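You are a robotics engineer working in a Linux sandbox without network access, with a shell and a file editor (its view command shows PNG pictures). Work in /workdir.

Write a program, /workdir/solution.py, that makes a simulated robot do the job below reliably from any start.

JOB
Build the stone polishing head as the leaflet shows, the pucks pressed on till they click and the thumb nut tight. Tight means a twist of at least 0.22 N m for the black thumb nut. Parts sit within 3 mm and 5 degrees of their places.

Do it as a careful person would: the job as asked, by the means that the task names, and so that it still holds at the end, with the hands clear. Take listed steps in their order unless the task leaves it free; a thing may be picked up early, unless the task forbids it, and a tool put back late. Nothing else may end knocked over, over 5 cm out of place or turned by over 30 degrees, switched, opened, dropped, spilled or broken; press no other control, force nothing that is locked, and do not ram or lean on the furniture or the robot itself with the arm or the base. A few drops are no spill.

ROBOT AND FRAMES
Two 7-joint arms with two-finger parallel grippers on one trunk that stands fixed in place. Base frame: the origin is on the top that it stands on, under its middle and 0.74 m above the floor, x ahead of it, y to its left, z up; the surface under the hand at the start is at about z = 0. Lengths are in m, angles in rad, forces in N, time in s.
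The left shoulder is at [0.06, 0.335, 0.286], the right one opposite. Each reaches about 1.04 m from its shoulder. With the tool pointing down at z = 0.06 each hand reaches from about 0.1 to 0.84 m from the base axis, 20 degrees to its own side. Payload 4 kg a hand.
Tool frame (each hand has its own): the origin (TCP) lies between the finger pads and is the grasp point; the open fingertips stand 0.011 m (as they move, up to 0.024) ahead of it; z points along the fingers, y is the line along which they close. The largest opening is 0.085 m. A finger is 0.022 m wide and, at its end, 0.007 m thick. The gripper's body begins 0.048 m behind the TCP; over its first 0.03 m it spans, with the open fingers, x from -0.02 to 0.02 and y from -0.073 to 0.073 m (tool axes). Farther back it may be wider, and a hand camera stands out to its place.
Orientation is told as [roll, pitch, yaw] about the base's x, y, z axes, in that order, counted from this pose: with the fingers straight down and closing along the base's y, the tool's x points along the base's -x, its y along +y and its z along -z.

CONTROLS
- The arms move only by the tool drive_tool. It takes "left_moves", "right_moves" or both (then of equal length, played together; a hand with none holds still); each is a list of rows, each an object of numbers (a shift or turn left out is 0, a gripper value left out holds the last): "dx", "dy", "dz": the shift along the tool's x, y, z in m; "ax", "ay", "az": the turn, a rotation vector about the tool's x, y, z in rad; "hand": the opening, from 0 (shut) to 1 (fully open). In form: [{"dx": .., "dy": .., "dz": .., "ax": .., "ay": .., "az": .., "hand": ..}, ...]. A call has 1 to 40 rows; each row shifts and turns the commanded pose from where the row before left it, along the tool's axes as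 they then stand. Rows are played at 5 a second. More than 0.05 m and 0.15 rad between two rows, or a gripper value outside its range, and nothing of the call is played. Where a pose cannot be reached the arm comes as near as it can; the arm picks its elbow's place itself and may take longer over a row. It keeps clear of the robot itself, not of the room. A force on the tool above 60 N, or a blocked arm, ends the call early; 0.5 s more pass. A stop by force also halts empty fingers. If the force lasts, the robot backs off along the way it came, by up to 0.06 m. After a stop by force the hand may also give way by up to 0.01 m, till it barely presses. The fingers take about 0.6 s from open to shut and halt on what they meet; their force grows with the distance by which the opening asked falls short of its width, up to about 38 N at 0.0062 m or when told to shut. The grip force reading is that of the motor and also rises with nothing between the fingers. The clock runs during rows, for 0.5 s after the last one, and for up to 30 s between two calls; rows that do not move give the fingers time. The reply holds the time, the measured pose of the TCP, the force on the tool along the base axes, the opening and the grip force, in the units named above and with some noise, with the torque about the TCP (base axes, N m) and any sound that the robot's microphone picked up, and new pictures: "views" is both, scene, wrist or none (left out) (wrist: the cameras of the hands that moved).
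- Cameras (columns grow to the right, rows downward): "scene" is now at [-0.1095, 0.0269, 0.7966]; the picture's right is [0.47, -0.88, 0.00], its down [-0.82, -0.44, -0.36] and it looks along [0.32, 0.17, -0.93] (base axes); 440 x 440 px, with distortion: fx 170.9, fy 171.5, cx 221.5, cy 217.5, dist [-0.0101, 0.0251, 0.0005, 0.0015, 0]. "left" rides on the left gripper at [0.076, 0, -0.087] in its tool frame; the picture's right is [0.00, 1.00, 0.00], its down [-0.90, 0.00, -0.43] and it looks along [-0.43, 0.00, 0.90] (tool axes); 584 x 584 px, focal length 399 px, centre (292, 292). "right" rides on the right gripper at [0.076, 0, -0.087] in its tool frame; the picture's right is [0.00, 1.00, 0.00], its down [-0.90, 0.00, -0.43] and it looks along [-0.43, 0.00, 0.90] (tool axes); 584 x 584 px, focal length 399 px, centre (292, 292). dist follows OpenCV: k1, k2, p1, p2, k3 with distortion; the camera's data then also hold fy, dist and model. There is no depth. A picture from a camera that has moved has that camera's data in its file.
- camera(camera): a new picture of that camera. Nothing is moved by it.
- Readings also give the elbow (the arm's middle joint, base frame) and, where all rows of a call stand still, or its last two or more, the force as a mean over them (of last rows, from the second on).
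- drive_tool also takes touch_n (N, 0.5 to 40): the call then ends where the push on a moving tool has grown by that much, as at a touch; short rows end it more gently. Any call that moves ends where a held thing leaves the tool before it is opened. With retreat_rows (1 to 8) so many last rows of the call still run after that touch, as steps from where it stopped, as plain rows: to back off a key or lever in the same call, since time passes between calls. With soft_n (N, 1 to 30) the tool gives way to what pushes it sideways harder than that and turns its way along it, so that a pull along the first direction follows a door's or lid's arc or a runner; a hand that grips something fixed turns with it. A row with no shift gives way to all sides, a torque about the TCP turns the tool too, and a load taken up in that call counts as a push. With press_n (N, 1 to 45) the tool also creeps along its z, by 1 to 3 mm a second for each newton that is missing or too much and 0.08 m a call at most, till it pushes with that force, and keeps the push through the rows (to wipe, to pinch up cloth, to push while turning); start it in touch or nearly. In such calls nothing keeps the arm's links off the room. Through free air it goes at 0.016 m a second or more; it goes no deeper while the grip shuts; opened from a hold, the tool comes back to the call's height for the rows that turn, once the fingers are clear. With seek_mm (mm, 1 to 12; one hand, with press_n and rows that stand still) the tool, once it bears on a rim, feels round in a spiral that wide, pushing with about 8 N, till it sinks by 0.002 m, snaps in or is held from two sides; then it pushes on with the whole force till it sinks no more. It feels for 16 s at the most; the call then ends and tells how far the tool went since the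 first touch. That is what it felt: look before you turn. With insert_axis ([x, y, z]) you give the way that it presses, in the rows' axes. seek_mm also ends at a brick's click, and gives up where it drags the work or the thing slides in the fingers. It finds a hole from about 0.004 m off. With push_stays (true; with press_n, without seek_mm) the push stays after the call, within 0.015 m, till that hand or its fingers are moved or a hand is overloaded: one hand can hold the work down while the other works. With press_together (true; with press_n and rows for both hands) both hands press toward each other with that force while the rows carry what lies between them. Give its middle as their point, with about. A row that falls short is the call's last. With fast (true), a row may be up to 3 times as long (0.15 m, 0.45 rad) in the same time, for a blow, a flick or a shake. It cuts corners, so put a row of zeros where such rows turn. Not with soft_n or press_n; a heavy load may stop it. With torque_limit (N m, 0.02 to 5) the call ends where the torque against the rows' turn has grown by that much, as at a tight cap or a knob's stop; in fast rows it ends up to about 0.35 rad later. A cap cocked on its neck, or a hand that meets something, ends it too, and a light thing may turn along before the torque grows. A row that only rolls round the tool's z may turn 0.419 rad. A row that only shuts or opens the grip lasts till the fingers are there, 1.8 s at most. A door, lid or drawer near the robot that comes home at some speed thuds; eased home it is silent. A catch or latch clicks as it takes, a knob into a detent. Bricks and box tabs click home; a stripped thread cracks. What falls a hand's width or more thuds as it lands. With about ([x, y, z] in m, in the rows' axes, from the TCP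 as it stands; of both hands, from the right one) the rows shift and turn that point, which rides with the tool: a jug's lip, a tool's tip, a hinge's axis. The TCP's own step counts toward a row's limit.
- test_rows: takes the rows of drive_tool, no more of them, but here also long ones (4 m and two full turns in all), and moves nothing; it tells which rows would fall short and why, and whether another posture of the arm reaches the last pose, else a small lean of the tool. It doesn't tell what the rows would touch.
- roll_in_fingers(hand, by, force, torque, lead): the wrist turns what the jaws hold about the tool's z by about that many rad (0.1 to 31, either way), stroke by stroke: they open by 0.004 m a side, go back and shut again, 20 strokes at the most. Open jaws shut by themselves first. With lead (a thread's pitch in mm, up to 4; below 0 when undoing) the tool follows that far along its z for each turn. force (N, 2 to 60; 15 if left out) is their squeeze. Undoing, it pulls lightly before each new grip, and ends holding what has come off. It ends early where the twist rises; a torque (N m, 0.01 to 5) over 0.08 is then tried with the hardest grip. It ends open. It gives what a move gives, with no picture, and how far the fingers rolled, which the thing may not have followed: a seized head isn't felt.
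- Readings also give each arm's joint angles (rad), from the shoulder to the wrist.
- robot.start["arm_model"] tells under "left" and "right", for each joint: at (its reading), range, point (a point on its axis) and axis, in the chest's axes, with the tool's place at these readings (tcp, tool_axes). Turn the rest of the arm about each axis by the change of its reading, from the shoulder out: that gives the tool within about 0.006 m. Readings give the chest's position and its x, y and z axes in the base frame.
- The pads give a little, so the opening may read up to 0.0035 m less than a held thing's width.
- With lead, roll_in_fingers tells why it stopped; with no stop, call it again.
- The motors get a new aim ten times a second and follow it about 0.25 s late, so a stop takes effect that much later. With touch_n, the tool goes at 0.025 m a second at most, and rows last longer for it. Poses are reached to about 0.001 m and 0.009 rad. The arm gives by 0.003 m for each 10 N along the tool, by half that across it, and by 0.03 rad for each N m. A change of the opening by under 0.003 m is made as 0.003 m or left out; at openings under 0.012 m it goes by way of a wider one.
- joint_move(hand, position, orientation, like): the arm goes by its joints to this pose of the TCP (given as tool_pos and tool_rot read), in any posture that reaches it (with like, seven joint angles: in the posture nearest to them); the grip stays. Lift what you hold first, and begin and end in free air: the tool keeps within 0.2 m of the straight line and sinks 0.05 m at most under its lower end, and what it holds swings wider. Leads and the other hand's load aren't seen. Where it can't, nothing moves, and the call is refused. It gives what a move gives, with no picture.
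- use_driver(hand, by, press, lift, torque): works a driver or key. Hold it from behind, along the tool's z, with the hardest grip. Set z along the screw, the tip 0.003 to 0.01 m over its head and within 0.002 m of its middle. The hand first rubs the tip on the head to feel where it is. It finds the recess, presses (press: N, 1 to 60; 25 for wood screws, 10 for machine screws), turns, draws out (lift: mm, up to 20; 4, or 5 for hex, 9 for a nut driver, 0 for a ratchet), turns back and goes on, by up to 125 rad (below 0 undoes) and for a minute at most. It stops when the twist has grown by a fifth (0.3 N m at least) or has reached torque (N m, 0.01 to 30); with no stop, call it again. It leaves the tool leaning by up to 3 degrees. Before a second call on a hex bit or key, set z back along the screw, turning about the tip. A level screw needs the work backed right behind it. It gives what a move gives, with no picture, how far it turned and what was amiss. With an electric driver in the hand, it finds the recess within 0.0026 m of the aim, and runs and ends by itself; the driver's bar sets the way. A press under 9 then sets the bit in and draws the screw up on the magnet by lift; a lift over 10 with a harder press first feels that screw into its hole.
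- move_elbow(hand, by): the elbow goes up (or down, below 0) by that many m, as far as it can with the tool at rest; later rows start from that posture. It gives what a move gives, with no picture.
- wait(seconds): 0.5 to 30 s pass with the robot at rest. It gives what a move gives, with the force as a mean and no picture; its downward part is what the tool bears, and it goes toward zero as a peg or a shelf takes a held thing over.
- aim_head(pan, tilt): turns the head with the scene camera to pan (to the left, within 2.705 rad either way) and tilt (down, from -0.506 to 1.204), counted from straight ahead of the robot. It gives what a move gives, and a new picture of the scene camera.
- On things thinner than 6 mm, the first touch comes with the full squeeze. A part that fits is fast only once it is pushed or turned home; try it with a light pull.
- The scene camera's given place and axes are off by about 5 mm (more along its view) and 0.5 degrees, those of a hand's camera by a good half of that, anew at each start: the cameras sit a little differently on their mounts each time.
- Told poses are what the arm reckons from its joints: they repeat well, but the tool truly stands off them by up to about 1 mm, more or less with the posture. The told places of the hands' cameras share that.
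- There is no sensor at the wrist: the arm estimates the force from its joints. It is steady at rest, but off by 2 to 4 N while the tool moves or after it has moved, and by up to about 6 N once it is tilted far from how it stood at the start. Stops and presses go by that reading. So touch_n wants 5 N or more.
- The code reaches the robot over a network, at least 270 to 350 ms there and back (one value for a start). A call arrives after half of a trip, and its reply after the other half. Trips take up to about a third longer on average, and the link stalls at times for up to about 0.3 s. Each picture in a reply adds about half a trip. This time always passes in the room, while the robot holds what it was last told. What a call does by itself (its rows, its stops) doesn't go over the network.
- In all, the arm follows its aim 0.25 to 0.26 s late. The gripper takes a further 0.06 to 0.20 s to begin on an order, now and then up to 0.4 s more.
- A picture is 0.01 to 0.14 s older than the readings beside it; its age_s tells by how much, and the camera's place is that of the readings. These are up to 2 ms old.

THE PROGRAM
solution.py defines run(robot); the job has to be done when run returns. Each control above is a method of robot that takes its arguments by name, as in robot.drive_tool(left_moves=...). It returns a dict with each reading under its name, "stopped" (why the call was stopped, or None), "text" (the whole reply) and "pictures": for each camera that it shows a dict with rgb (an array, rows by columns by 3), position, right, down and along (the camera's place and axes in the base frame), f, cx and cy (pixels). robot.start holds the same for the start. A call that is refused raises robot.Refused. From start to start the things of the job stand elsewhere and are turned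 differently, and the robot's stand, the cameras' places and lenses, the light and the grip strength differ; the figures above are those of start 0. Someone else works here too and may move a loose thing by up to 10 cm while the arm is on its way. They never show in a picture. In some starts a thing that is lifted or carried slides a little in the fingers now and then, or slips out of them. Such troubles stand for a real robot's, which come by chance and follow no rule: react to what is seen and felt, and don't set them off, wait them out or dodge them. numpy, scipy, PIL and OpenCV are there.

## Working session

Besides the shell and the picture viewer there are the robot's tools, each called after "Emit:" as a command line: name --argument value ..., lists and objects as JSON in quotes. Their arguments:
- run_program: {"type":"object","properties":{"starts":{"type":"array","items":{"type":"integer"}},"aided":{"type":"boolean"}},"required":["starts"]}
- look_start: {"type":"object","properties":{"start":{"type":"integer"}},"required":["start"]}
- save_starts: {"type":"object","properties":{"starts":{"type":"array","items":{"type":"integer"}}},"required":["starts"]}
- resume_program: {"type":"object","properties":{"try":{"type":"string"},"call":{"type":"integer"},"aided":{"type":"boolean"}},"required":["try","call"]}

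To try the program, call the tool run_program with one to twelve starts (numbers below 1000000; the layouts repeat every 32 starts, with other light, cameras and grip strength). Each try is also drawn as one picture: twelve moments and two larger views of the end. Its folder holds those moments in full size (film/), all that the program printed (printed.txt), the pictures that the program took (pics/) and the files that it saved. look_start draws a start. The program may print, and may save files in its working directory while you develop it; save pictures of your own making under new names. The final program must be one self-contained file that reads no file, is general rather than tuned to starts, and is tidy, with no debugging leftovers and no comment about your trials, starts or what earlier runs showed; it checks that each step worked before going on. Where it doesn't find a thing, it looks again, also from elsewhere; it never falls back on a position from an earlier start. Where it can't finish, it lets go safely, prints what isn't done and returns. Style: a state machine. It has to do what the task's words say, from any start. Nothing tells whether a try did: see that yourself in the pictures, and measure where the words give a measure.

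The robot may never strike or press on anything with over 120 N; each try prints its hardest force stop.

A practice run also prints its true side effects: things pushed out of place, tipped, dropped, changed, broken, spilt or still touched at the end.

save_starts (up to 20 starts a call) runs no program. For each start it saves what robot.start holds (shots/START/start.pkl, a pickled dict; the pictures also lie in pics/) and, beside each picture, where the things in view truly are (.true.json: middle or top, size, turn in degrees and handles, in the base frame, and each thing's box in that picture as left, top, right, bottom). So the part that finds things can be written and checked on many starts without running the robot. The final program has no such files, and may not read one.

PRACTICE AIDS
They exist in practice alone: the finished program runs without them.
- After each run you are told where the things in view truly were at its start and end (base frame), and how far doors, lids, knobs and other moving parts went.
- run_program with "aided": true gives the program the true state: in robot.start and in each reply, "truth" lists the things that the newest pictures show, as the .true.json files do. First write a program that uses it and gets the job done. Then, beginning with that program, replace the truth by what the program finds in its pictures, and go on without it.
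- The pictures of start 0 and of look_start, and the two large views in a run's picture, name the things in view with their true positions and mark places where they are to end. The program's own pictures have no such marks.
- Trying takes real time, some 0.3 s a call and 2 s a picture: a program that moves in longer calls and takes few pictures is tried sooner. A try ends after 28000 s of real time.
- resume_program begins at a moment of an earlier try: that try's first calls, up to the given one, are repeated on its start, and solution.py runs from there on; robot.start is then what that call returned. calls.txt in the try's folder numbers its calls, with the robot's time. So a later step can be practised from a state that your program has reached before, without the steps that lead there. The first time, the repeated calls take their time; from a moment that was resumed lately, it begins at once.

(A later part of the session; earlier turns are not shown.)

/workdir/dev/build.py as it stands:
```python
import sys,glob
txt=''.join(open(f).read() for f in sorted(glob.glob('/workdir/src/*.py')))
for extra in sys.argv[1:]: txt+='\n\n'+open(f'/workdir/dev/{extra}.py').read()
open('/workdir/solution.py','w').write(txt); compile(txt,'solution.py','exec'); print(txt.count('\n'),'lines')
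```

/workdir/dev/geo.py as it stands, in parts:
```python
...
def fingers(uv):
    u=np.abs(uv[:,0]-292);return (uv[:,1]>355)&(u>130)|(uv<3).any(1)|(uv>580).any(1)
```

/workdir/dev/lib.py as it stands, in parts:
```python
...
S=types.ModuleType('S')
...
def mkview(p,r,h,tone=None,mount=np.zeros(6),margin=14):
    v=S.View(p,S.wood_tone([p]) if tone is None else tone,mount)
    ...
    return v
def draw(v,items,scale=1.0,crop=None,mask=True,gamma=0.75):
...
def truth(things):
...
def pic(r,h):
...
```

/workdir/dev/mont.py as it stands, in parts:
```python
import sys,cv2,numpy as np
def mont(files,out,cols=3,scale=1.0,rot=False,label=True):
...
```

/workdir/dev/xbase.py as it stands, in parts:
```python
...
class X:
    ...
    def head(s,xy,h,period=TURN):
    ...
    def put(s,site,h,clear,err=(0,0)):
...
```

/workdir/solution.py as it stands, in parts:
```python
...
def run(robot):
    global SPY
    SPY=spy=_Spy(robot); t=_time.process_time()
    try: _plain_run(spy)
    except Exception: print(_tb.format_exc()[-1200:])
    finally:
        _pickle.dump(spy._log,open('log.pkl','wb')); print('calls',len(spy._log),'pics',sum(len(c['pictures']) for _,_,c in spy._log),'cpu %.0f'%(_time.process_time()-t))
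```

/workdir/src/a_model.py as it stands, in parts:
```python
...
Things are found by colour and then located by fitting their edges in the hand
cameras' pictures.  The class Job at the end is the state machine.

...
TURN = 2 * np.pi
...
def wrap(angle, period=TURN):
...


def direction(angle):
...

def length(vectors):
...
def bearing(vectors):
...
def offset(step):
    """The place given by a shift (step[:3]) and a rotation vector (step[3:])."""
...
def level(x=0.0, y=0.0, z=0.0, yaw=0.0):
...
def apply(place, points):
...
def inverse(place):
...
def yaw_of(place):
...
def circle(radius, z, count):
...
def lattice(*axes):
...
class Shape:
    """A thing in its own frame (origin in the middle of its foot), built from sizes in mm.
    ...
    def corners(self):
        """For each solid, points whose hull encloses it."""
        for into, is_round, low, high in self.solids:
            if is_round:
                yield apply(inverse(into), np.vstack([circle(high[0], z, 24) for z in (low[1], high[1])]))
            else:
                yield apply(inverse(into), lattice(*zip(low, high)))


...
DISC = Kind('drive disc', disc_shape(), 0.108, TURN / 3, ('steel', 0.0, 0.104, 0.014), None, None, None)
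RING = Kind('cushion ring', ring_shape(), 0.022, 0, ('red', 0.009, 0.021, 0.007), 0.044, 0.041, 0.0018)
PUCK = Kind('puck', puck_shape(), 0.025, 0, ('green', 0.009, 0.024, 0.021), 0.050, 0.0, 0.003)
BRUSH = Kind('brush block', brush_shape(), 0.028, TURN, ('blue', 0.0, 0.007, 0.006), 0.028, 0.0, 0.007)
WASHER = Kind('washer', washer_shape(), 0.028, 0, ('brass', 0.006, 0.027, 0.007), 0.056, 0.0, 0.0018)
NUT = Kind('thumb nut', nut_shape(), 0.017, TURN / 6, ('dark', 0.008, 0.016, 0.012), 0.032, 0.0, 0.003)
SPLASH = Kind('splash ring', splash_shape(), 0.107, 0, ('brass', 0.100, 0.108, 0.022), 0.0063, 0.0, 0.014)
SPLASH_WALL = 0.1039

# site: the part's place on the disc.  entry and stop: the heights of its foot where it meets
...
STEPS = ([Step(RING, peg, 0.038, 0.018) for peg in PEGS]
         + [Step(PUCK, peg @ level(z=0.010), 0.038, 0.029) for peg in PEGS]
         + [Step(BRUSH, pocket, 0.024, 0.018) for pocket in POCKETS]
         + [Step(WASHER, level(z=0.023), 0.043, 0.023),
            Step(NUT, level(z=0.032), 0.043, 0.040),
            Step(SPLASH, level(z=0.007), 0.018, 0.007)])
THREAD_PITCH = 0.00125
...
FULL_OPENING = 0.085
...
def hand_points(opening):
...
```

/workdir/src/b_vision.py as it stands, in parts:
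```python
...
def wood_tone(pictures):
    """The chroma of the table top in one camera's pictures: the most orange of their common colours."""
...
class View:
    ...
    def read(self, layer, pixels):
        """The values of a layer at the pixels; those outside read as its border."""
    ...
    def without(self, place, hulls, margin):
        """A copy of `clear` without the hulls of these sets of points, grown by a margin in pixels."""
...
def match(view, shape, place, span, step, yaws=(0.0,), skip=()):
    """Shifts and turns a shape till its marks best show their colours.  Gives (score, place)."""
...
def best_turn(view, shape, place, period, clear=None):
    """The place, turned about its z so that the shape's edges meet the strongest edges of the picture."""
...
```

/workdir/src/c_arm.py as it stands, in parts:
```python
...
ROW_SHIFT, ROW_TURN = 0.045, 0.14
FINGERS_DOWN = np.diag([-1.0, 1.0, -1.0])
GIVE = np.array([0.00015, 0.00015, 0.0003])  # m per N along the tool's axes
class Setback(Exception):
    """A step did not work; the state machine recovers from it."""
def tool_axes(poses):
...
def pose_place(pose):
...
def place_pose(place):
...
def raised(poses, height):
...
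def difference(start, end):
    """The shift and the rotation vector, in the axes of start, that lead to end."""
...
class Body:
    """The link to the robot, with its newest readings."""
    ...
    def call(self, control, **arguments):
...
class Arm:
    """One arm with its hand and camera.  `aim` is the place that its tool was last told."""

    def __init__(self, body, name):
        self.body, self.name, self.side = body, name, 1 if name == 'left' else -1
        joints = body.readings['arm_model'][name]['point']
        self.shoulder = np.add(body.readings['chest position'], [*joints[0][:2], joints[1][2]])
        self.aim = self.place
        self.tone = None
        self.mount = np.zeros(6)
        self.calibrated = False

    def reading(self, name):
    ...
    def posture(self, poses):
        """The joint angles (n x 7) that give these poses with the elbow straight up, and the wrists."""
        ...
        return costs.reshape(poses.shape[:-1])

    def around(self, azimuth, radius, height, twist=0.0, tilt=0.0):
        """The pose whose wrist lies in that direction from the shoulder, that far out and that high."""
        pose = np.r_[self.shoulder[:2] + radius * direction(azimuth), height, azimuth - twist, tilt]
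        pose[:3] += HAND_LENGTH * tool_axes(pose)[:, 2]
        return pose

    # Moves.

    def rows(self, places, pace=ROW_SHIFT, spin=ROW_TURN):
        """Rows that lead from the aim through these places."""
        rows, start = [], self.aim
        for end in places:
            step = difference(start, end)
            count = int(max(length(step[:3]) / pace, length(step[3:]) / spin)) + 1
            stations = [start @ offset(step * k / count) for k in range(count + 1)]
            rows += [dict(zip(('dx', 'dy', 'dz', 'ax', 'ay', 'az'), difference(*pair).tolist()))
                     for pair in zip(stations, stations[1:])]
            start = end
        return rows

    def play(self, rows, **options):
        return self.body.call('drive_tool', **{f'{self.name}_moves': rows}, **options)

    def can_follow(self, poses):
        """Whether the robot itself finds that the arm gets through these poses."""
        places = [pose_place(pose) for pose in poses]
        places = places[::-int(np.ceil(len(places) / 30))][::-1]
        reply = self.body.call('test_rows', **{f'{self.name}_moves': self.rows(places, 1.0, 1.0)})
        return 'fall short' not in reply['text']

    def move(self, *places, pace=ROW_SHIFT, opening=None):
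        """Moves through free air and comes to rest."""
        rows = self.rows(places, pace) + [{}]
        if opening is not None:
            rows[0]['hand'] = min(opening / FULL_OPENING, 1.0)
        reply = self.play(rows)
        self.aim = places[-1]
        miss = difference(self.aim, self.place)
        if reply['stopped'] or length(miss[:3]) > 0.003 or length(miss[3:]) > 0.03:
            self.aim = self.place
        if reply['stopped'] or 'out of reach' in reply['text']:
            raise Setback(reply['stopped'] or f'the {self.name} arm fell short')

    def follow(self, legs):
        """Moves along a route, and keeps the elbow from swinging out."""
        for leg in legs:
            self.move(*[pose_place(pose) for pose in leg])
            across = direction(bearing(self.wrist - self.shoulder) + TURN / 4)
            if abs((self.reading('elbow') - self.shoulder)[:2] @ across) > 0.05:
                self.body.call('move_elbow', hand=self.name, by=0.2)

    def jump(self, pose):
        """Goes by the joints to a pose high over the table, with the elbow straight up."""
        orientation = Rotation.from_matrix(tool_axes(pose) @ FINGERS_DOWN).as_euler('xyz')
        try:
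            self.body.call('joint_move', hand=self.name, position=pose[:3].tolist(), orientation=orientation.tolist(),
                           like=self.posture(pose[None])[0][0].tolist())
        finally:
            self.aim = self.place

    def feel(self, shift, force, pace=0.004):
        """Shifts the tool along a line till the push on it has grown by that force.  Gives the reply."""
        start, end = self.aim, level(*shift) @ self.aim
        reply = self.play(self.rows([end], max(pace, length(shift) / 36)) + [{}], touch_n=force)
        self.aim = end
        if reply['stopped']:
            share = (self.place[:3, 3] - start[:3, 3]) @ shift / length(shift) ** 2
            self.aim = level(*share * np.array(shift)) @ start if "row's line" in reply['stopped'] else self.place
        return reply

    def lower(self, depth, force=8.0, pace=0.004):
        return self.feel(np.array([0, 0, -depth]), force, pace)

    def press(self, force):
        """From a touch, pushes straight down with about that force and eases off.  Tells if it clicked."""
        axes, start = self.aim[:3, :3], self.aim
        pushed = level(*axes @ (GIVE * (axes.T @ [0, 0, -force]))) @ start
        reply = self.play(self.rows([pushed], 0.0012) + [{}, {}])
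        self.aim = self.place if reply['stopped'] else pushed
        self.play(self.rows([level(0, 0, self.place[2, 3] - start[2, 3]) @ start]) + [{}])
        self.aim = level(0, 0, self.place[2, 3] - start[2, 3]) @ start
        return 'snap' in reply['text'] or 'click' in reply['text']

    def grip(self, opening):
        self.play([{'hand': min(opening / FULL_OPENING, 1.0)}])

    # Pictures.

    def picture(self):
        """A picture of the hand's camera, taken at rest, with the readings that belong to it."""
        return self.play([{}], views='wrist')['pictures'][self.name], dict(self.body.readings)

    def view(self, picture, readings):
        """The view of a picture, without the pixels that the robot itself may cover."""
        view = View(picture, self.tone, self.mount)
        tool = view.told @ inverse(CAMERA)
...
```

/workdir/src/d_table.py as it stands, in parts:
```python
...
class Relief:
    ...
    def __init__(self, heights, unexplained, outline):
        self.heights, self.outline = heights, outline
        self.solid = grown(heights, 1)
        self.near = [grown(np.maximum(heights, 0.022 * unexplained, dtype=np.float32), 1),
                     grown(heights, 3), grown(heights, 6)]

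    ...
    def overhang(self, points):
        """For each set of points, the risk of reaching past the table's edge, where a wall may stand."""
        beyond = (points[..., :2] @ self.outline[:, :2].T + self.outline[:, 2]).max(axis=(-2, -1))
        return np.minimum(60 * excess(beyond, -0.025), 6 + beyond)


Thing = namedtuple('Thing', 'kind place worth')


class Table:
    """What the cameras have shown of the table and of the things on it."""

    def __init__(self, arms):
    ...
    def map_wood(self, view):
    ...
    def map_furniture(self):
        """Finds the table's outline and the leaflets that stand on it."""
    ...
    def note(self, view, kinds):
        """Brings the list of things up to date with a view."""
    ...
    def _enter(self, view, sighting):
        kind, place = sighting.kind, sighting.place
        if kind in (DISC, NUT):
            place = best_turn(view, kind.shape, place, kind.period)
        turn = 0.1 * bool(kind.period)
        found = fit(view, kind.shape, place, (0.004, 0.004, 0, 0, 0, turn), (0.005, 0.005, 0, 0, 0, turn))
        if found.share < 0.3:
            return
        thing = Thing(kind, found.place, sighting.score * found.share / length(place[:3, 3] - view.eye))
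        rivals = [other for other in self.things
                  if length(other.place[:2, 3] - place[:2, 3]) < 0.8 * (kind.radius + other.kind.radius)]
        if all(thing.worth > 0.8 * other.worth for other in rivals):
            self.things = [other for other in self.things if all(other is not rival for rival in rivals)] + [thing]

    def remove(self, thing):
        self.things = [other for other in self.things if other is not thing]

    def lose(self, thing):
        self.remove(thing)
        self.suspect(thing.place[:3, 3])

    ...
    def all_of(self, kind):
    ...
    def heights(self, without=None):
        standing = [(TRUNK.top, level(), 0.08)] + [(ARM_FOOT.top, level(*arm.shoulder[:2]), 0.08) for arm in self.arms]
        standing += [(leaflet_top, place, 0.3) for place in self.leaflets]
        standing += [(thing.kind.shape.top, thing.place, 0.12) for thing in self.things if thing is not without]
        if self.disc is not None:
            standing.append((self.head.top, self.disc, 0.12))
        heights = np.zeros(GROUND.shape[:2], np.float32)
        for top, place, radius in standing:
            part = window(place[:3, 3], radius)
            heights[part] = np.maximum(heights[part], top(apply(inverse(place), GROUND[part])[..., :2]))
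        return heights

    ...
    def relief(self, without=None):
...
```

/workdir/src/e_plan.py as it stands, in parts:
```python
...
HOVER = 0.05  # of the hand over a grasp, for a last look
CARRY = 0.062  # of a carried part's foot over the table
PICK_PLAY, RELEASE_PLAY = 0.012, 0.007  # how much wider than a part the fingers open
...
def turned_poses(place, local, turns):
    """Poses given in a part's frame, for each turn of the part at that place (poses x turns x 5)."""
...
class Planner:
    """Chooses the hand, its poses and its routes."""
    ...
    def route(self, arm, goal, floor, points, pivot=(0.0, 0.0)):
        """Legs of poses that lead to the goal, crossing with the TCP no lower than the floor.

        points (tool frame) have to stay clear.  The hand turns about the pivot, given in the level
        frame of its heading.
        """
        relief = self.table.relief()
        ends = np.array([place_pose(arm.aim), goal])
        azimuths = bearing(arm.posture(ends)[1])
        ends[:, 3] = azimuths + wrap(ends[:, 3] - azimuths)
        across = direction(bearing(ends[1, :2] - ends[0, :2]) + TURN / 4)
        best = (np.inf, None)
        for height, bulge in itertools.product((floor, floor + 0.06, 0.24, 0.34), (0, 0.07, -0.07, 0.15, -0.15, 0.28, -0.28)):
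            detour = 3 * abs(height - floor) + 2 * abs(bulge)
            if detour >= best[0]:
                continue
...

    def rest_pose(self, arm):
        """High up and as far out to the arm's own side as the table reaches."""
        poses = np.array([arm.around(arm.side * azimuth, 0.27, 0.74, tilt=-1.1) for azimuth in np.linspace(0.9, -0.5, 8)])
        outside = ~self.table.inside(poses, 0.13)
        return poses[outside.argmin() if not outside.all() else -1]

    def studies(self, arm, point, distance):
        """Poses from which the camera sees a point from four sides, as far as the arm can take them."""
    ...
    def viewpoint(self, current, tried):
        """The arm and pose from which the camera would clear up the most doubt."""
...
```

```bash
cd /workdir && python3 - <<'E'
import re
def sub(path,old,new,count=1):
    t=open(path).read(); assert t.count(old)>=1,(path,old); open(path,'w').write(t.replace(old,new,count))
A='src/a_model.py'
sub(A,'''        """For each solid, points whose hull encloses it."""
        for into, is_round, low, high in self.solids:
            if is_round:
                yield apply(inverse(into), np.vstack([circle(high[0], z, 24) for z in (low[1], high[1])]))
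            else:
                yield apply(inverse(into), lattice(*zip(low, high)))''',
'''        """Sets of points whose hulls together enclose the solids."""
        for into, is_round, low, high in self.solids:
            if is_round:
                rims = np.stack([circle(max(radius, 0), z, 32) for radius, z in lattice(*zip(low, high))], axis=1)
                yield from apply(inverse(into), np.hstack([rims, np.roll(rims, 1, axis=0)]))
            else:
                yield apply(inverse(into), lattice(*zip(low, high)))''')
sub(A,"SPLASH_WALL = 0.1039\n","PARTS = (SPLASH, RING, PUCK, BRUSH, WASHER, NUT)\nSPLASH_WALL = 0.1039\n")

C='src/c_arm.py'
t=open(C).read()
t=t.replace('''    """One arm with its hand and camera.  `aim` is the place that its tool was last told."""''','''    """One arm with its hand and camera."""''')
t=t.replace("        self.aim = self.place\n        self.tone = None","        self.tone = None")
a=t.index("    # Moves.\n"); b=t.index("    # Pictures.\n")
t=t[:a]+'''    # Moves.

    def rows(self, places, pace=ROW_SHIFT, spin=ROW_TURN):
        """Rows that lead from where the tool is through these places."""
        rows, start = [], self.place
        for end in places:
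            step = difference(start, end)
            count = int(max(length(step[:3]) / pace, length(step[3:]) / spin)) + 1
            stations = [start @ offset(step * k / count) for k in range(count + 1)]
            rows += [dict(zip(('dx', 'dy', 'dz', 'ax', 'ay', 'az'), difference(*pair).tolist()))
                     for pair in zip(stations, stations[1:])]
            start = end
        return rows

    def play(self, rows, **options):
        reply = self.body.call('drive_tool', **{f'{self.name}_moves': rows}, **options)
        if 'out of reach' in reply['text']:
            raise Setback(f'the {self.name} arm fell short')
        return reply

    def can_follow(self, poses):
        """Whether the robot itself finds that the arm gets through these poses."""
        places = [pose_place(pose) for pose in poses]
        places = places[::-int(np.ceil(len(places) / 30))][::-1]
        reply = self.body.call('test_rows', **{f'{self.name}_moves': self.rows(places, 1.0, 1.0)})
        return 'fall short' not in reply['text']

    def move(self, *places, pace=ROW_SHIFT):
        """Moves through free air and comes to rest."""
        reply = self.play(self.rows(places, pace) + [{}])
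        if reply['stopped']:
            raise Setback(reply['stopped'])

    def rise(self, height):
        self.move(level(z=height) @ self.place, pace=0.015)

    def follow(self, legs):
        """Moves along a route, and keeps the elbow from swinging out."""
        for leg in legs:
            self.move(*[pose_place(pose) for pose in leg])
            across = direction(bearing(self.wrist - self.shoulder) + TURN / 4)
            if abs((self.reading('elbow') - self.shoulder)[:2] @ across) > 0.05:
                self.body.call('move_elbow', hand=self.name, by=0.2)

    def jump(self, pose):
        """Goes by the joints to a pose high over the table, with the elbow straight up."""
        orientation = Rotation.from_matrix(tool_axes(pose) @ FINGERS_DOWN).as_euler('xyz')
        self.body.call('joint_move', hand=self.name, position=pose[:3].tolist(), orientation=orientation.tolist(),
                       like=self.posture(pose[None])[0][0].tolist())

    def lower(self, depth, force=8.0, pace=0.004):
        """Goes straight down till the push on the tool has grown by that force.  Tells if it has."""
        rows = self.rows([level(z=-depth) @ self.place], max(pace, depth / 36))
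        return bool(self.play(rows + [{}], touch_n=force)['stopped'])

    def press(self, force):
        """From a touch, pushes straight down with about that force and eases off.  Tells if it clicked."""
        start = self.place
        shift = GIVE * (start[:3, :3].T @ [0, 0, -force])
        rows = self.rows([start @ level(*shift)], 0.0012) + [{}, {}]
        text = self.play(rows + [dict(zip(('dx', 'dy', 'dz'), (-shift / 2).tolist()))] * 2 + [{}])['text']
        return 'snap' in text or 'click' in text

    def grip(self, opening):
        self.play([{'hand': min(opening / FULL_OPENING, 1.0)}])

'''+t[b:]
open(C,'w').write(t)

D='src/d_table.py'
sub(D,'''Thing = namedtuple('Thing', 'kind place worth')
''','''Thing = namedtuple('Thing', 'kind place worth')


def overlap(thing, other):
    return length(thing.place[:2, 3] - other.place[:2, 3]) < 0.8 * (thing.kind.radius + other.kind.radius)
''')
sub(D,'''        rivals = [other for other in self.things
                  if length(other.place[:2, 3] - place[:2, 3]) < 0.8 * (kind.radius + other.kind.radius)]
        if all(thing.worth > 0.8 * other.worth for other in rivals):
            self.things = [other for other in self.things if all(other is not rival for rival in rivals)] + [thing]

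    def remove(self, thing):
        self.things = [other for other in self.things if other is not thing]
''','''        if all(thing.worth > 0.8 * other.worth for other in self.things if overlap(thing, other)):
            self.add(thing)

    def others(self, thing):
        return [other for other in self.things if thing is None or not overlap(thing, other)]

    def add(self, thing):
        self.things = self.others(thing) + [thing]

    def remove(self, thing):
        self.things = self.others(thing)
''')
sub(D,"for thing in self.things if thing is not without]","for thing in self.others(without)]")
sub(D,'''        beyond = (points[..., :2] @ self.outline[:, :2].T + self.outline[:, 2]).max(axis=(-2, -1))
''','''        beyond = (points[..., :2] @ self.walls[:, :2].T + self.walls[:, 2]).max(axis=(-2, -1), initial=-1)
''')
sub(D,"        self.heights, self.outline = heights, outline\n","        self.heights = heights\n        self.walls = outline[outline[:, 0] > -0.6]  # The robot's back is to the open room.\n")
E='src/e_plan.py'
sub(E,"place_pose(arm.aim)","place_pose(arm.place)")
E
cat > src/f_job.py <<'E'


# ------------------------------------------------------------- state machine

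MOST_SETBACKS = 14  # while one part is on its way; searches and set-downs count too
TIGHT = 0.38  # N m: the twist at which the hand stops turning the nut


class Job:
    """Each state is a method that does one stage of the work and returns the next state."""

    def __init__(self, robot):
        self.body = Body(robot)
        self.table = Table(self.body.arms)
        self.planner = Planner(self.table)
        self.todo = list(STEPS)
        self.arm = None  # the arm at work; the other one is parked
        self.plan = None
        self.held = None  # the place of the held part in the tool frame
        self.viewpoints = []
        self.setbacks = 0

    # Helpers.

    @property
    def kind(self):
        return self.plan.thing.kind

    @property
    def part(self):
        return self.arm.place @ self.held

    def count_setback(self):
        self.setbacks += 1
        return self.setbacks > MOST_SETBACKS

    def use(self, arm):
        if arm is not self.arm:
            self.park()
            self.arm = arm
            arm.jump(self.planner.ready_pose(arm))

    def park(self):
        if self.arm is not None:
            self.go(self.planner.ready_pose(self.arm))
            self.arm.jump(self.planner.rest_pose(self.arm))
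            self.arm = None

    def go(self, pose):
        """Takes the empty hand to a pose."""
        self.arm.follow(self.planner.route(self.arm, pose, CARRY + 0.03, hand_points(self.arm.opening)))

    def look(self):
        """Takes a picture and brings the map of the table up to date with it."""
        view = self.arm.look()
        self.table.map_wood(view)
        self.table.note(view, PARTS)
        return view

    def check_grip(self):
        if not -0.0065 < self.arm.opening - self.kind.width < 0.003:
            raise Setback(f'the {self.kind.name} is not between the fingers')

    def find_in_hand(self, view):
        """Measures how the part lies in the fingers."""
        load, tool = Shape().add(self.kind.shape, self.held), self.arm.place
        near = fit(view, load, tool, (0.0015, 0.001, 0, 0, 0, 0), (0.002, 0.001, 0.0005, 0.002, 0.004, 0.004))
        far = fit(view, load, tool, (0.008, 0, 0.008, 0, 0.16, 0), (0.01, 0.001, 0.01, 0.005, 0.2, 0.005))
        found = far if far.share > near.share + 0.12 else near
        if found.share < 0.25:
            raise Setback(f'the {self.kind.name} sits badly in the fingers')
        self.held = inverse(tool) @ found.place @ self.held

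    def find_disc(self, view, clear=None):
        found = fit(view, self.table.head, self.table.disc, (0.003, 0.003, 0, 0, 0, 0.03),
                    (0.003, 0.003, 0, 0, 0, 0.03), clear)
        if found.share < 0.35:
            raise Setback('the drive disc is not where it was')
        self.table.disc = found.place

    def bring(self, goal, height):
        """Shifts and turns the hand till the part is level and that high over a place."""
        yaw = yaw_of(goal if self.kind is BRUSH else self.part)
        self.arm.move(level(*goal[:2, 3], height, yaw) @ inverse(self.held), pace=0.012)

    def let_go(self):
        self.held = None
        self.arm.grip(self.kind.width + RELEASE_PLAY)
        self.arm.rise(HOVER)

    # States.

    def survey(self):
        """Looks all round from high up with both hands, and maps the table and what lies on it."""
        arms = sorted(self.body.arms, key=lambda arm: arm.side * arm.place[1, 3])
        for arm in arms:
            arm.rise(max(0.36 - arm.place[2, 3], 0))
        for arm in arms:
            arm.jump(self.planner.ready_pose(arm, -2.35))
        views = []
        for arm in arms:
            pictures = [arm.picture()]
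            for twist in (-0.78, 0.78, 2.35):
                arm.move(pose_place(self.planner.ready_pose(arm, twist)))
                pictures.append(arm.picture())
            arm.tone = wood_tone([picture for picture, _ in pictures])
            views += [arm.view(*picture) for picture in pictures]
        for view in views:
            self.table.map_wood(view)
        self.table.map_furniture()
        for view in views:
            self.table.note(view, (DISC,))
        self.table.adopt_disc()
        for view in views:
            self.table.note(view, PARTS)
        for arm in arms:
            arm.jump(self.planner.rest_pose(arm))
        return self.choose

    def choose(self):
        """Plans how to get the next part of the leaflet to its place."""
        if not self.todo:
            return self.finish
        if self.table.disc is None:
            return self.search
        kind = self.todo[0].kind
        self.plan = self.planner.plan(self.table.all_of(kind), [step for step in self.todo if step.kind is kind],
                                      self.arm)
        if self.plan is None:
            return self.search
        self.use(self.plan.arm)
        return self.approach if self.arm.calibrated else self.calibrate

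    def search(self):
        """Looks from a new side at where a missing thing is most likely to be."""
        arm, pose = self.planner.viewpoint(self.arm, self.viewpoints)
        if self.count_setback() or arm is None:
            return self.give_up
        self.viewpoints.append(pose)
        self.use(arm)
        self.go(pose)
        view = self.look()
        if self.table.disc is None:
            self.table.note(view, (DISC,))
            self.table.adopt_disc()
        return self.choose

    def calibrate(self):
        """Finds how the camera sits on this hand from views of one thing from several sides."""
        thing = self.plan.thing if self.plan.step is None else Thing(DISC, self.table.disc, 0)
        shape, turn = self.table.head if thing.kind is DISC else thing.kind.shape, 0.1 * bool(thing.kind.period)
        views, places = [], []
        for pose in self.planner.studies(self.arm, thing.place[:3, 3], 0.12 + thing.kind.radius):
            self.go(pose)
            view = self.arm.look()
            _, place = match(view, thing.kind.shape, thing.place, 0.015, 0.0015)
            found = fit(view, shape, place, (0.004, 0.004, 0, 0, 0, turn), (0.01, 0.01, 0.01, 0.01, 0.01, turn))
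            if found.share > 0.35:
                views.append(view)
                places.append(found.place)
        if len(views) >= 2:
            mount, place, share = calibrate(views, shape, places, thing.place, (0.01, 0.01, 0.0003, 0.002, 0.002, turn))
            if share > 0.45:
                self.arm.mount, self.arm.calibrated = mount, True
                place = level(*place[:2, 3], thing.place[2, 3], yaw_of(place))
                if thing.kind is DISC:
                    self.table.disc = place
                else:
                    self.table.add(thing._replace(place=place))
                return self.choose
        self.table.lose(thing)
        raise Setback(f'the {thing.kind.name} is not where it was')

    def approach(self):
        """Takes the hand over the part, and makes sure of the part's place from there."""
        thing, kind = self.plan.thing, self.kind
        self.arm.grip(kind.width + PICK_PLAY)
        self.go(raised(self.plan.pick, HOVER))
        view = self.look()
        turn = 0.15 * bool(kind.period)
        score, place = match(view, kind.shape, thing.place, 0.012, 0.001, np.unique([-turn, 0, turn]))
        found = fit(view, kind.shape, place, (0.002, 0.002, 0, 0, 0, turn), (0.003, 0.003, 0, 0, 0, turn))
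        if score < 0.4 or found.share < 0.35:
            self.table.lose(thing)
            self.table.note(view, (kind,))
            raise Setback(f'the {kind.name} is not where it was')
        pick = place_pose(found.place @ inverse(thing.place) @ pose_place(self.plan.pick))
        thing = Thing(kind, found.place, score * found.share / length(found.place[:3, 3] - view.eye))
        self.table.add(thing)
        if self.arm.costs(pick, hand_points(kind.width + PICK_PLAY), self.table.relief(thing)) == np.inf:
            raise Setback(f'there is no room for this hold on the {kind.name}')
        self.plan = self.plan._replace(thing=thing, pick=pick)
        return self.grasp

    def grasp(self):
        arm, kind, pick = self.arm, self.kind, self.plan.pick
        arm.move(pose_place(raised(pick, HOVER - 0.01)))
        if arm.lower(arm.place[2, 3] - pick[2] - 0.003):
            self.planner.failed.append((arm, pick))
            raise Setback(f'the fingers met something on the way to the {kind.name}')
        arm.move(pose_place(pick))
        arm.grip(kind.squeeze)
        self.check_grip()
        self.held = level(*(pose_place(pick) - arm.place)[:3, 3] @ arm.place[:3, :3] * [1, 0, 1]) @ inverse(
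            pose_place(self.plan.hold))
        self.table.remove(self.plan.thing)
        return self.carry

    def carry(self):
        hold = self.plan.hold
        goal = np.r_[self.plan.put[:2], CARRY + hold[2], self.plan.put[3:]]
        points = np.vstack([hand_points(self.kind.width), apply(self.held, self.kind.shape.points[::2])])
        pivot = apply(level(yaw=-hold[3]), -hold[:3])[:2]
        self.arm.rise(0.02)
        self.arm.follow(self.planner.route(self.arm, goal, goal[2], points, pivot))
        self.check_grip()
        return self.set_down if self.plan.step is None else self.align

    def set_down(self):
        """Leaves the part on a bare spot, from where it can be taken to its place."""
        self.find_in_hand(self.arm.look())
        self.bring(self.part, 0.03)
        self.arm.lower(0.033)
        if self.part[2, 3] > 0.004:
            raise Setback(f'the {self.kind.name} met something over the table')
        self.table.add(Thing(self.kind, level(*self.part[:2, 3], 0, yaw_of(self.part)), self.plan.thing.worth))
        self.let_go()
        return self.give_up if self.count_setback() else self.choose

    def align(self):
        """Brings the part just over its place, judging both from the same pictures."""
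        step = self.plan.step
        height = step.entry + 0.003
        for _ in range(6):
            view = self.arm.look()
            self.check_grip()
            self.find_in_hand(view)
            self.find_disc(view, view.without(self.part, self.kind.shape.corners(), 4))
            goal = self.table.disc @ step.site
            miss = length(goal[:2, 3] - self.part[:2, 3])
            ready = miss < 0.0006 and abs(self.part[2, 3] - height) < 0.002
            if miss > 0.002:
                self.bring(goal, max(self.part[2, 3], height))
            self.bring(goal, height)
            if ready:
                break
        return self.insert

    def insert(self):
        step = self.plan.step
        self.arm.lower(self.part[2, 3] - step.stop + 0.004, pace=0.002)
        if self.part[2, 3] > (step.entry - 0.001 if self.kind is RING else step.stop + 0.002):
            raise Setback(f'the {self.kind.name} did not go in')
        return {PUCK.name: self.click, NUT.name: self.screw}.get(self.kind.name, self.release)

    def click(self):
        """Presses the puck home: in the grip, and if that slides, with the fingertips from above."""
        if self.arm.press(28):
            return self.release
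        raise Setback('the puck did not click')

    def screw(self):
        """Turns the nut down stroke by stroke till it is tight."""
        arm, centre = self.arm, self.part[:3, 3]
        lowest = arm.place[2, 3] - centre[2] + self.plan.step.site[2, 3] + 0.001
        low, high = self.planner.sweep(arm, self.plan)

        def turn(angle, sink=0.0, **options):
            shares = np.linspace(0, 1, int(abs(angle) / 0.13) + 2)[1:]
            places = [level(*centre[:2], -sink * share, angle * share) @ level(*-centre[:2]) @ arm.place
                      for share in shares]
            return arm.play(arm.rows(places) + [{}], **options)

        turned = 0.0
        while turned < 9 * TURN:
            heading = place_pose(arm.place)[3]
            angle = (heading - low + 0.1) % TURN - 0.1
            sink = np.clip(arm.place[2, 3] - lowest, 0, angle / TURN * THREAD_PITCH)
            reply = turn(-angle, sink, torque_limit=TIGHT)
            left = (place_pose(arm.place)[3] - low + 0.1) % TURN - 0.1
            turned += angle - left
            print('   stroke %.2f' % (turned / TURN), bool(reply['stopped']), arm.reading('torque'), arm.reading('ft_force'), arm.opening)
            if reply['stopped'] and turned > 5.5 * TURN and angle - left < 0.15:
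                return self.release
            if left < 0.5:
                arm.grip(NUT.width + RELEASE_PLAY)
                turn((high - low - left + 0.05) // NUT.period * NUT.period)
                arm.grip(NUT.squeeze)
                self.check_grip()
        return self.release

    def release(self):
        self.let_go()
        return self.check

    def check(self):
        """Makes sure from a picture that the part sits in its place."""
        step, view = self.plan.step, self.arm.look()
        self.find_disc(view, view.without(self.table.disc @ step.site, self.kind.shape.corners(), 4))
        site = self.table.disc @ step.site
        if self.kind is NUT:
            site = best_turn(view, NUT.shape, site, NUT.period)
        clear = view.clear
        found = fit(view, self.kind.shape, site, (0.003, 0.003, 0, 0, 0, 0), (0.003, 0.003, 0, 0, 0, 0), clear)
        print('   check', self.kind.name, round(found.share, 2), np.round(difference(site, found.place)[:2] * 1000, 1))
        self.table.head.add(self.kind.shape, inverse(self.table.disc) @ site)
        self.todo = [other for other in self.todo if other is not step]
        self.setbacks, self.viewpoints = 0, []
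        return self.choose

    def recover(self):
        return self.give_up

    def give_up(self):
        print('Not done:', ', '.join(step.kind.name for step in self.todo))
        return None

    def finish(self):
        self.park()
        print('The polishing head is built.')
        return None


def run(robot):
    job = Job(robot)
    state = job.survey
    while state is not None:
        try:
            state = state()
        except Setback as setback:
            print(f'{state.__name__}: {setback}')
            state = job.recover
E
python3 - <<'E'
def sub(path,old,new,count=1):
    t=open(path).read(); assert t.count(old)>=1,(path,old); open(path,'w').write(t.replace(old,new,count))
sub('/workdir/src/d_table.py','''    def lose(self, thing):
        self.remove(thing)
''','''    def adopt_disc(self):
        """Takes the best of the sightings of a disc for the disc."""
        for thing in self.all_of(DISC)[:1]:
            self.disc = thing.place
            self.remove(thing)
        self.things = [thing for thing in self.things if thing.kind is not DISC]

    def lose(self, thing):
        if thing.kind is DISC:
            self.disc = None
        self.remove(thing)
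''')
sub('/workdir/src/e_plan.py','''    def rest_pose(self, arm):''','''    def sweep(self, arm, plan):
        """The least and the greatest heading between which the hand can turn with the nut."""
        turns = np.arange(-25, 26) * TURN / 36
        site = level(*(self.table.disc @ plan.step.site)[:3, 3], plan.put[3] - plan.hold[3])
        poses = turned_poses(site, plan.hold[None], turns)[0]
        costs = arm.costs(poses, hand_points(NUT.width + RELEASE_PLAY), self.table.relief())
        good = costs < costs[19:26].max() + 0.35
        low = 25 - np.argmin(np.r_[good[24::-1], False])
        high = min(25 + np.argmin(np.r_[good[26:], False]), low + 25)
        return poses[low, 3], poses[high, 3]

    def ready_pose(self, arm, twist=0.0):
        """High over the table, before the arm's own shoulder."""
        return arm.around(-0.4 * arm.side, 0.33, 0.71, twist)

    def rest_pose(self, arm):''')
E
cat > dev/harness.py <<'E'
import pickle as _pickle, time as _time, traceback as _tb
_plain_run=run
_EV=[]
class _Spy:
    def __init__(s,robot):
        s._r=robot; s.start=robot.start; s.Refused=robot.Refused; s._log=[]; s._keep('start',{},robot.start)
    def _keep(s,name,kw,r):
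        c={k:v for k,v in r.items() if k!='pictures'}
        c['pictures']={n:{k:v for k,v in p.items() if k!='rgb'} for n,p in (r.get('pictures') or {}).items()}
        s._log.append((name,kw,c))
    def __getattr__(s,name):
        f=getattr(s._r,name)
        def g(**kw):
            r=f(**kw); s._keep(name,kw,r); return r
        return g
def _snap(job):
    t=job.table; p=job.plan
    return dict(arm=job.arm and job.arm.name, held=job.held, disc=t.disc, things=[(x.kind.name,x.place,x.worth) for x in t.things],
        leaflets=t.leaflets, outline=t.outline, mounts={a.name:a.mount for a in t.arms}, tones={a.name:a.tone for a in t.arms},
        todo=[[i for i,y in enumerate(STEPS) if y is x][0] for x in job.todo],
        plan=p and dict(cost=p.cost,arm=p.arm.name,kind=p.thing.kind.name,place=p.thing.place,hold=p.hold,pick=p.pick,put=p.put,
                        step=None if p.step is None else [i for i,y in enumerate(STEPS) if y is p.step][0]))
def _trace(name):
    f=getattr(Job,name)
    def g(self):
        _EV.append(('state',len(SPY._log),name,_snap(self)))
        try: return f(self)
        except Setback as e:
            _EV.append(('setback',len(SPY._log),name,str(e))); raise
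    g.__name__=name; setattr(Job,name,g)
_src=[n for n in Job.__dict__]
for _n in _src[_src.index('survey'):]:
    if callable(Job.__dict__[_n]) and not _n.startswith('_'): _trace(_n)
_fit=fit
def fit(view,shape,place,span,sigma,clear=None):
    r=_fit(view,shape,place,span,sigma,clear)
    import sys as _s
    _EV.append(('fit',len(SPY._log),_s._getframe(1).f_code.co_name,(r.share,difference(place,r.place)))); return r
def run(robot):
    global SPY
    SPY=spy=_Spy(robot); t=_time.process_time()
    try: _plain_run(spy)
    except Exception: print(_tb.format_exc()[-1200:])
    finally:
        _pickle.dump(spy._log,open('log.pkl','wb')); _pickle.dump(_EV,open('ev.pkl','wb'))
        print('calls',len(spy._log),'pics',sum(len(c['pictures']) for _,_,c in spy._log),'cpu %.0f'%(_time.process_time()-t))
E
python3 dev/build.py harness
```

```text
1597 lines
```

Emit:
run_program --starts '[18]' --aided true

```text
start 18: the program ran to its end; ended at 124 s after 32 calls; force stops 0; side effects: none; picture: runs/009_start18/film.png
truly, at the start (base frame, m): drive disc middle [0.332, 0.121, 0.022], turned 159.0 degrees; red cushion ring middle [0.414, -0.085, 0.005], turned 87.0 degrees; red cushion ring middle [0.222, -0.182, 0.005], turned -24.0 degrees; red cushion ring middle [0.071, -0.224, 0.005], turned -115.0 degrees; blue brush block middle [0.453, -0.165, 0.017], turned -142.0 degrees; blue brush block middle [0.332, -0.181, 0.017], turned -171.0 degrees; blue brush block middle [0.434, -0.277, 0.017], turned 6.0 degrees; brass clamp washer middle [0.279, -0.097, 0.005], turned 153.0 degrees; yellow splash ring middle [0.286, 0.439, 0.014], turned -125.0 degrees; green polishing puck middle [0.1, -0.033, 0.011], turned -165.0 degrees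; green polishing puck middle [0.252, -0.256, 0.011], turned 170.0 degrees; green polishing puck middle [0.297, -0.334, 0.011], turned -91.0 degrees; black thumb nut middle [0.082, -0.14, 0.008], turned -32.0 degrees; polishing head leaflet middle [0.628, 0.066, 0.133], turned -84.0 degrees; blue lens middle [0.364, -0.525, 0.013], turned -90.0 degrees; white reflector middle [0.292, -0.525, 0.015], turned -90.0 degrees
truly, at the end (base frame, m): drive disc middle [0.332, 0.121, 0.022], turned 159.0 degrees; red cushion ring middle [0.414, -0.085, 0.005], turned 87.0 degrees; red cushion ring middle [0.222, -0.182, 0.005], turned -24.0 degrees; red cushion ring middle [0.071, -0.224, 0.005], turned -115.0 degrees; blue brush block middle [0.453, -0.165, 0.017], turned -142.0 degrees; blue brush block middle [0.332, -0.181, 0.017], turned -171.0 degrees; blue brush block middle [0.434, -0.277, 0.017], turned 6.0 degrees; brass clamp washer middle [0.279, -0.097, 0.005], turned 153.0 degrees; yellow splash ring middle [0.286, 0.439, 0.014], turned -125.0 degrees; green polishing puck middle [0.1, -0.033, 0.011], turned -165.0 degrees; green polishing puck middle [0.252, -0.256, 0.011], turned 170.0 degrees; green polishing puck middle [0.297, -0.334, 0.011], turned -91.0 degrees; black thumb nut middle [0.082, -0.14, 0.008], turned -32.0 degrees; polishing head leaflet middle [0.628, 0.066, 0.133], turned -84.0 degrees
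calibrate: the drive disc is not where it was
Not done: cushion ring, cushion ring, cushion ring, puck, puck, puck, brush block, brush block, brush block, washer, thumb nut, splash ring
calls 33 pics 15 cpu 18
```

```bash
cd /workdir/dev && cat >> lib.py <<'E'
def events(run):
    return pickle.load(open(glob.glob(f'/workdir/runs/{run:03d}_*')[0]+'/ev.pkl','rb'))
KIND={k.name:k for k in (S.DISC,)+S.PARTS}
def tr(r):
    t=r.get('truth') or []
    return t['things'] if isinstance(t,dict) else t
E
cat > ev.py <<'E'
from lib import *
run=int(sys.argv[1]); a=int(sys.argv[2]) if len(sys.argv)>2 else 0; b=int(sys.argv[3]) if len(sys.argv)>3 else 10**6
skip=('_enter',)
line=''
for kind,n,name,d in events(run):
    if not a<=n<=b: continue
    if kind=='state':
        if name=='choose': print(line); line=''
        p=d['plan']
        line+=f' {name}@{n}'
        if name=='approach': line+=f"[{p['kind']} {p['arm'][0]} step {p['step']} c{p['cost']:.1f} t{p['hold'][4]:.2f} at {np.round(p['place'][:2,3],3)}]"
    elif kind=='setback': line+=f' !!{d}!!'
    elif name not in skip: line+=' (%s %.2f %s)'%({'find_in_hand':'h','find_disc':'d'}.get(name,''),d[0],','.join('%.1f'%v for v in d[1][:3 if name=='find_in_hand' else 2]*1000))
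print(line)
E
cat > surv.py <<'E'
from lib import *
for run in map(int,sys.argv[1:]):
    L=load(run); E=events(run); d=[e for e in E if e[0]=='state'][1][3]
    T={}
    for name,kw,r in L[:[e for e in E if e[0]=='state'][1][1]]:
        for k,p in truth(tr(r)): T[(k.name,tuple(p[:2,3]))]=(k,p)
    T=list(T.values()); out=[]
    things=d['things']+([('drive disc',d['disc'],9)] if d['disc'] is not None else [])
    used=set()
    for n,p,w in things:
        c=[(S.length(q[:2,3]-p[:2,3]),i) for i,(k,q) in enumerate(T) if k.name==n]
        e,i=min(c) if c else (9,0)
        if e>0.02: out.append(f'FALSE {n} {np.round(p[:2,3],2)} w{w:.2f}')
        else:
            used.add(i); k=KIND[n]
            out.append(f'{n[0]}{e*1000:.0f}'+(f'/{np.degrees(S.wrap(S.yaw_of(p)-S.yaw_of(T[i][1]),k.period)):.0f}' if k.period else '')+f'w{w:.1f}')
    out+=[f'MISS {k.name} {np.round(q[:2,3],2)}' for i,(k,q) in enumerate(T) if i not in used]
    lf=[t for r in L[:30] for t in tr(r[2]) if 'leaflet' in t['name']]
    for p in d['leaflets']:
        l=lf[0]; y=np.radians(l['yaw'])+np.pi/2; q=S.level(*l['centre'][:2],0,y)@S.level(-0.0965)
        out.append('leaf'+str(np.round(S.difference(q,p)[[0,1,5]]*[1000,1000,57.3])))
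    print(run,' '.join(out)); print('   outline',np.round(d['outline'],2).tolist())
E
python3 ev.py 9; python3 surv.py 9; cd ../runs/009*; ls pics; python3 /workdir/dev/mont.py /workdir/dev/m.png 4 -0.75 $(ls pics/*_left.png pics/*_right.png | sort | tail -12)
```

```text
 survey@1
 choose@21 calibrate@22 ( 0.32 0.2,-2.0) ( 0.41 1.8,-0.9) ( 0.27 -0.3,5.2) ( 0.38 -1.0,1.2) !!the drive disc is not where it was!! recover@33 give_up@33
9 s1w1.2 c5w1.9 FALSE puck [ 0.22 -0.45] w0.48 FALSE puck [ 0.22 -0.5 ] w0.32 FALSE puck [ 0.22 -0.55] w0.31 FALSE brush block [ 0.35 -0.66] w0.28 c6w1.6 c8w1.6 p6w1.2 p6w1.3 p6w1.1 b3/-0w1.2 b3/-1w1.2 b6/-1w1.1 w4w1.5 t8/29w1.3 d1/1w9.0 leaf[ 5. -2. -0.]
   outline [[-0.0, 1.0, -0.56], [1.0, 0.0, -0.8], [0.71, 0.71, -0.96], [-1.0, 0.01, -0.06], [-0.84, 0.54, -0.31], [-0.37, -0.93, -0.63], [0.71, -0.71, -1.0], [0.34, -0.94, -0.85], [-1.0, -0.09, -0.11], [-0.71, -0.71, -0.49]]
000_left.json
000_left.png
000_right.json
000_right.png
000_scene.json
000_scene.png
007_left.json
007_left.png
009_left.json
009_left.png
012_left.json
012_left.png
015_left.json
015_left.png
016_right.json
016_right.png
019_right.json
019_right.png
021_right.json
021_right.png
024_right.json
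024_right.png
034_right.json
034_right.png
037_right.json
037_right.png
039_right.json
039_right.png
043_right.json
043_right.png
```

View /workdir/dev/m.png

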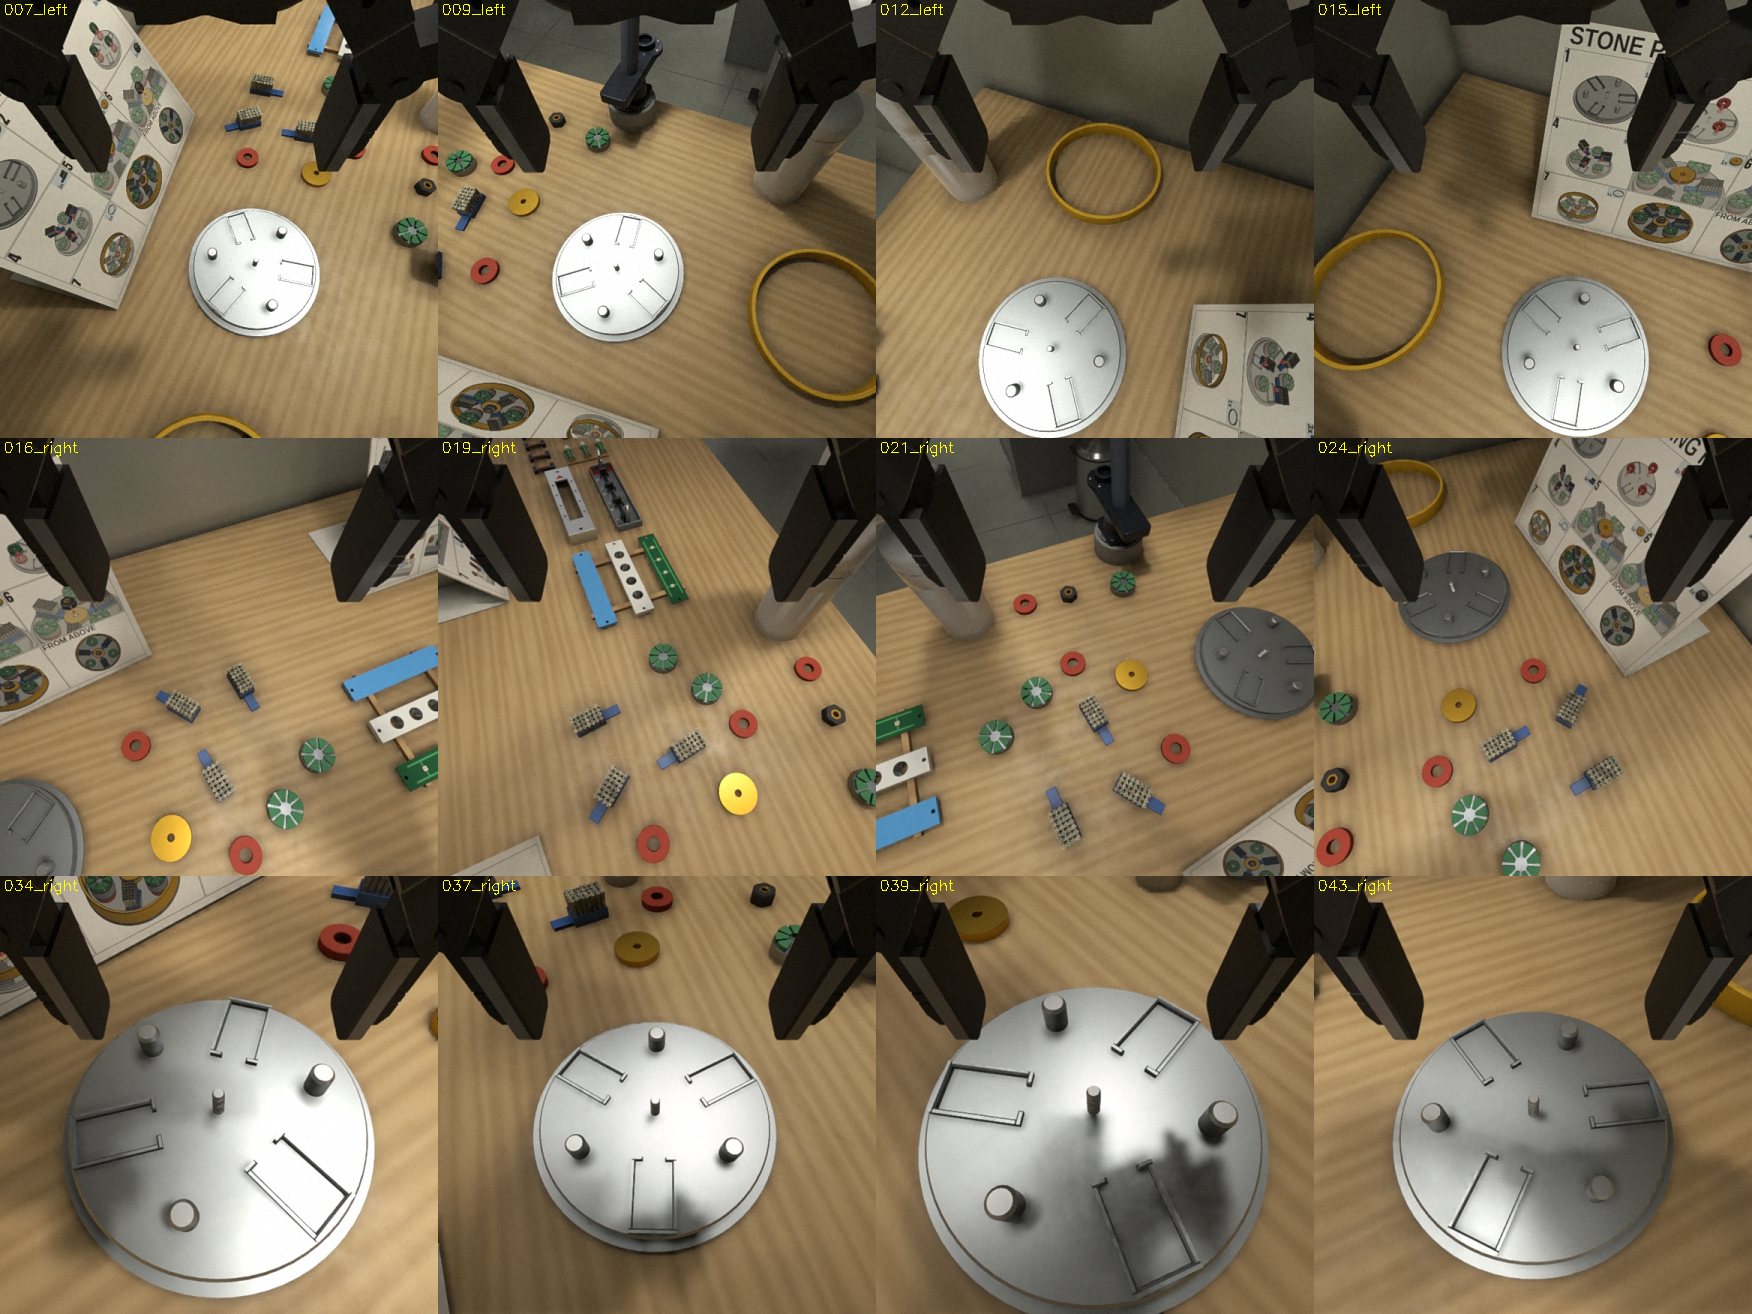

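```bash
cd /workdir/dev && cat >> lib.py <<'E'
def snap_at(E,n):
    return [e for e in E if e[0]=='state' and e[1]<=n][-1][3]
def view_at(L,E,i,mount=None,tone=None):
    """the view of the call with index i (0-based in the log)"""
    r=L[i][2]; h=list(r['pictures'])[0]; later=[e[3] for e in E if e[0]=='state' and e[3]['tones'][h] is not None]
    d=snap_at(E,i); m=d['mounts'][h] if mount is None else mount
    return mkview(pic(r,h),r,h,later[0]['tones'][h] if later else None,m,4 if np.any(m) else 16)
def pics(L,a=1,b=10**6): return [i for i in range(a,min(b,len(L))) if L[i][2]['pictures']]
E
cat > t2.py <<'E'
from lib import *
import time
L=load(9);E=events(9); D=snap_at(E,23)['disc']; ims=[];vs=[];ps=[]
for i in pics(L,22):
    v=view_at(L,E,i); sc,p=S.match(v,S.DISC.shape,D,0.015,0.0015); t0=time.time()
    f=S.fit(v,S.DISC.shape,p,(.004,.004,.006,0,0,0),(.01,.01,.01,.01,.01,0))
    g=S.fit(v,S.DISC.shape,f.place,(.001,.001,0,0,0,.1),(.01,.01,.01,.01,.01,.1))
    print(i,round(sc,2),S.difference(D,p)[:2]*1000,round(f.share,2),round(g.share,2),S.difference(D,g.place)*1000,time.time()-t0)
    ims.append(draw(v,[(S.DISC.shape,g.place)],1.5));vs.append(v);ps.append(g.place)
m,pl,sh=S.calibrate(vs,S.DISC.shape,ps,D,(0.01,0.01,0.0003,0.002,0.002,.1)); print(m*1000,sh,S.difference(D,pl)*1000,pl[:3,3])
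mont(ims,'m.png',2)
E
python3 t2.py
```

```text
25 0.6 [-2.7104  1.9757] 0.79 0.78 [-0.8098  1.8627  7.4512  5.7637  2.7986 -4.4631] 0.2597522735595703
27 0.9 [ 1.107  -2.4672] 0.79 0.78 [ 3.6394  2.5046  7.2039 -2.9643 -3.7128 -5.6597] 0.16936016082763672
29 0.51 [ 3.4419 -9.7033] 0.35 0.44 [-0.9269 -2.6895  0.5807  1.3759  1.5309  2.2882] 0.18522214889526367
32 0.91 [ 0. -0.] 0.74 0.81 [ 4.3006 -2.7283  7.1369 -9.3801 -2.9699 -7.3699] 0.1788339614868164
[ 1.0229 -1.1723  7.9078 -4.8167 -4.71   -0.9746] 0.791559633027523 [ 1.594  -0.5144  0.0337 -1.7106  0.2549 -6.9337] [0.3327 0.1199 0.    ]
```

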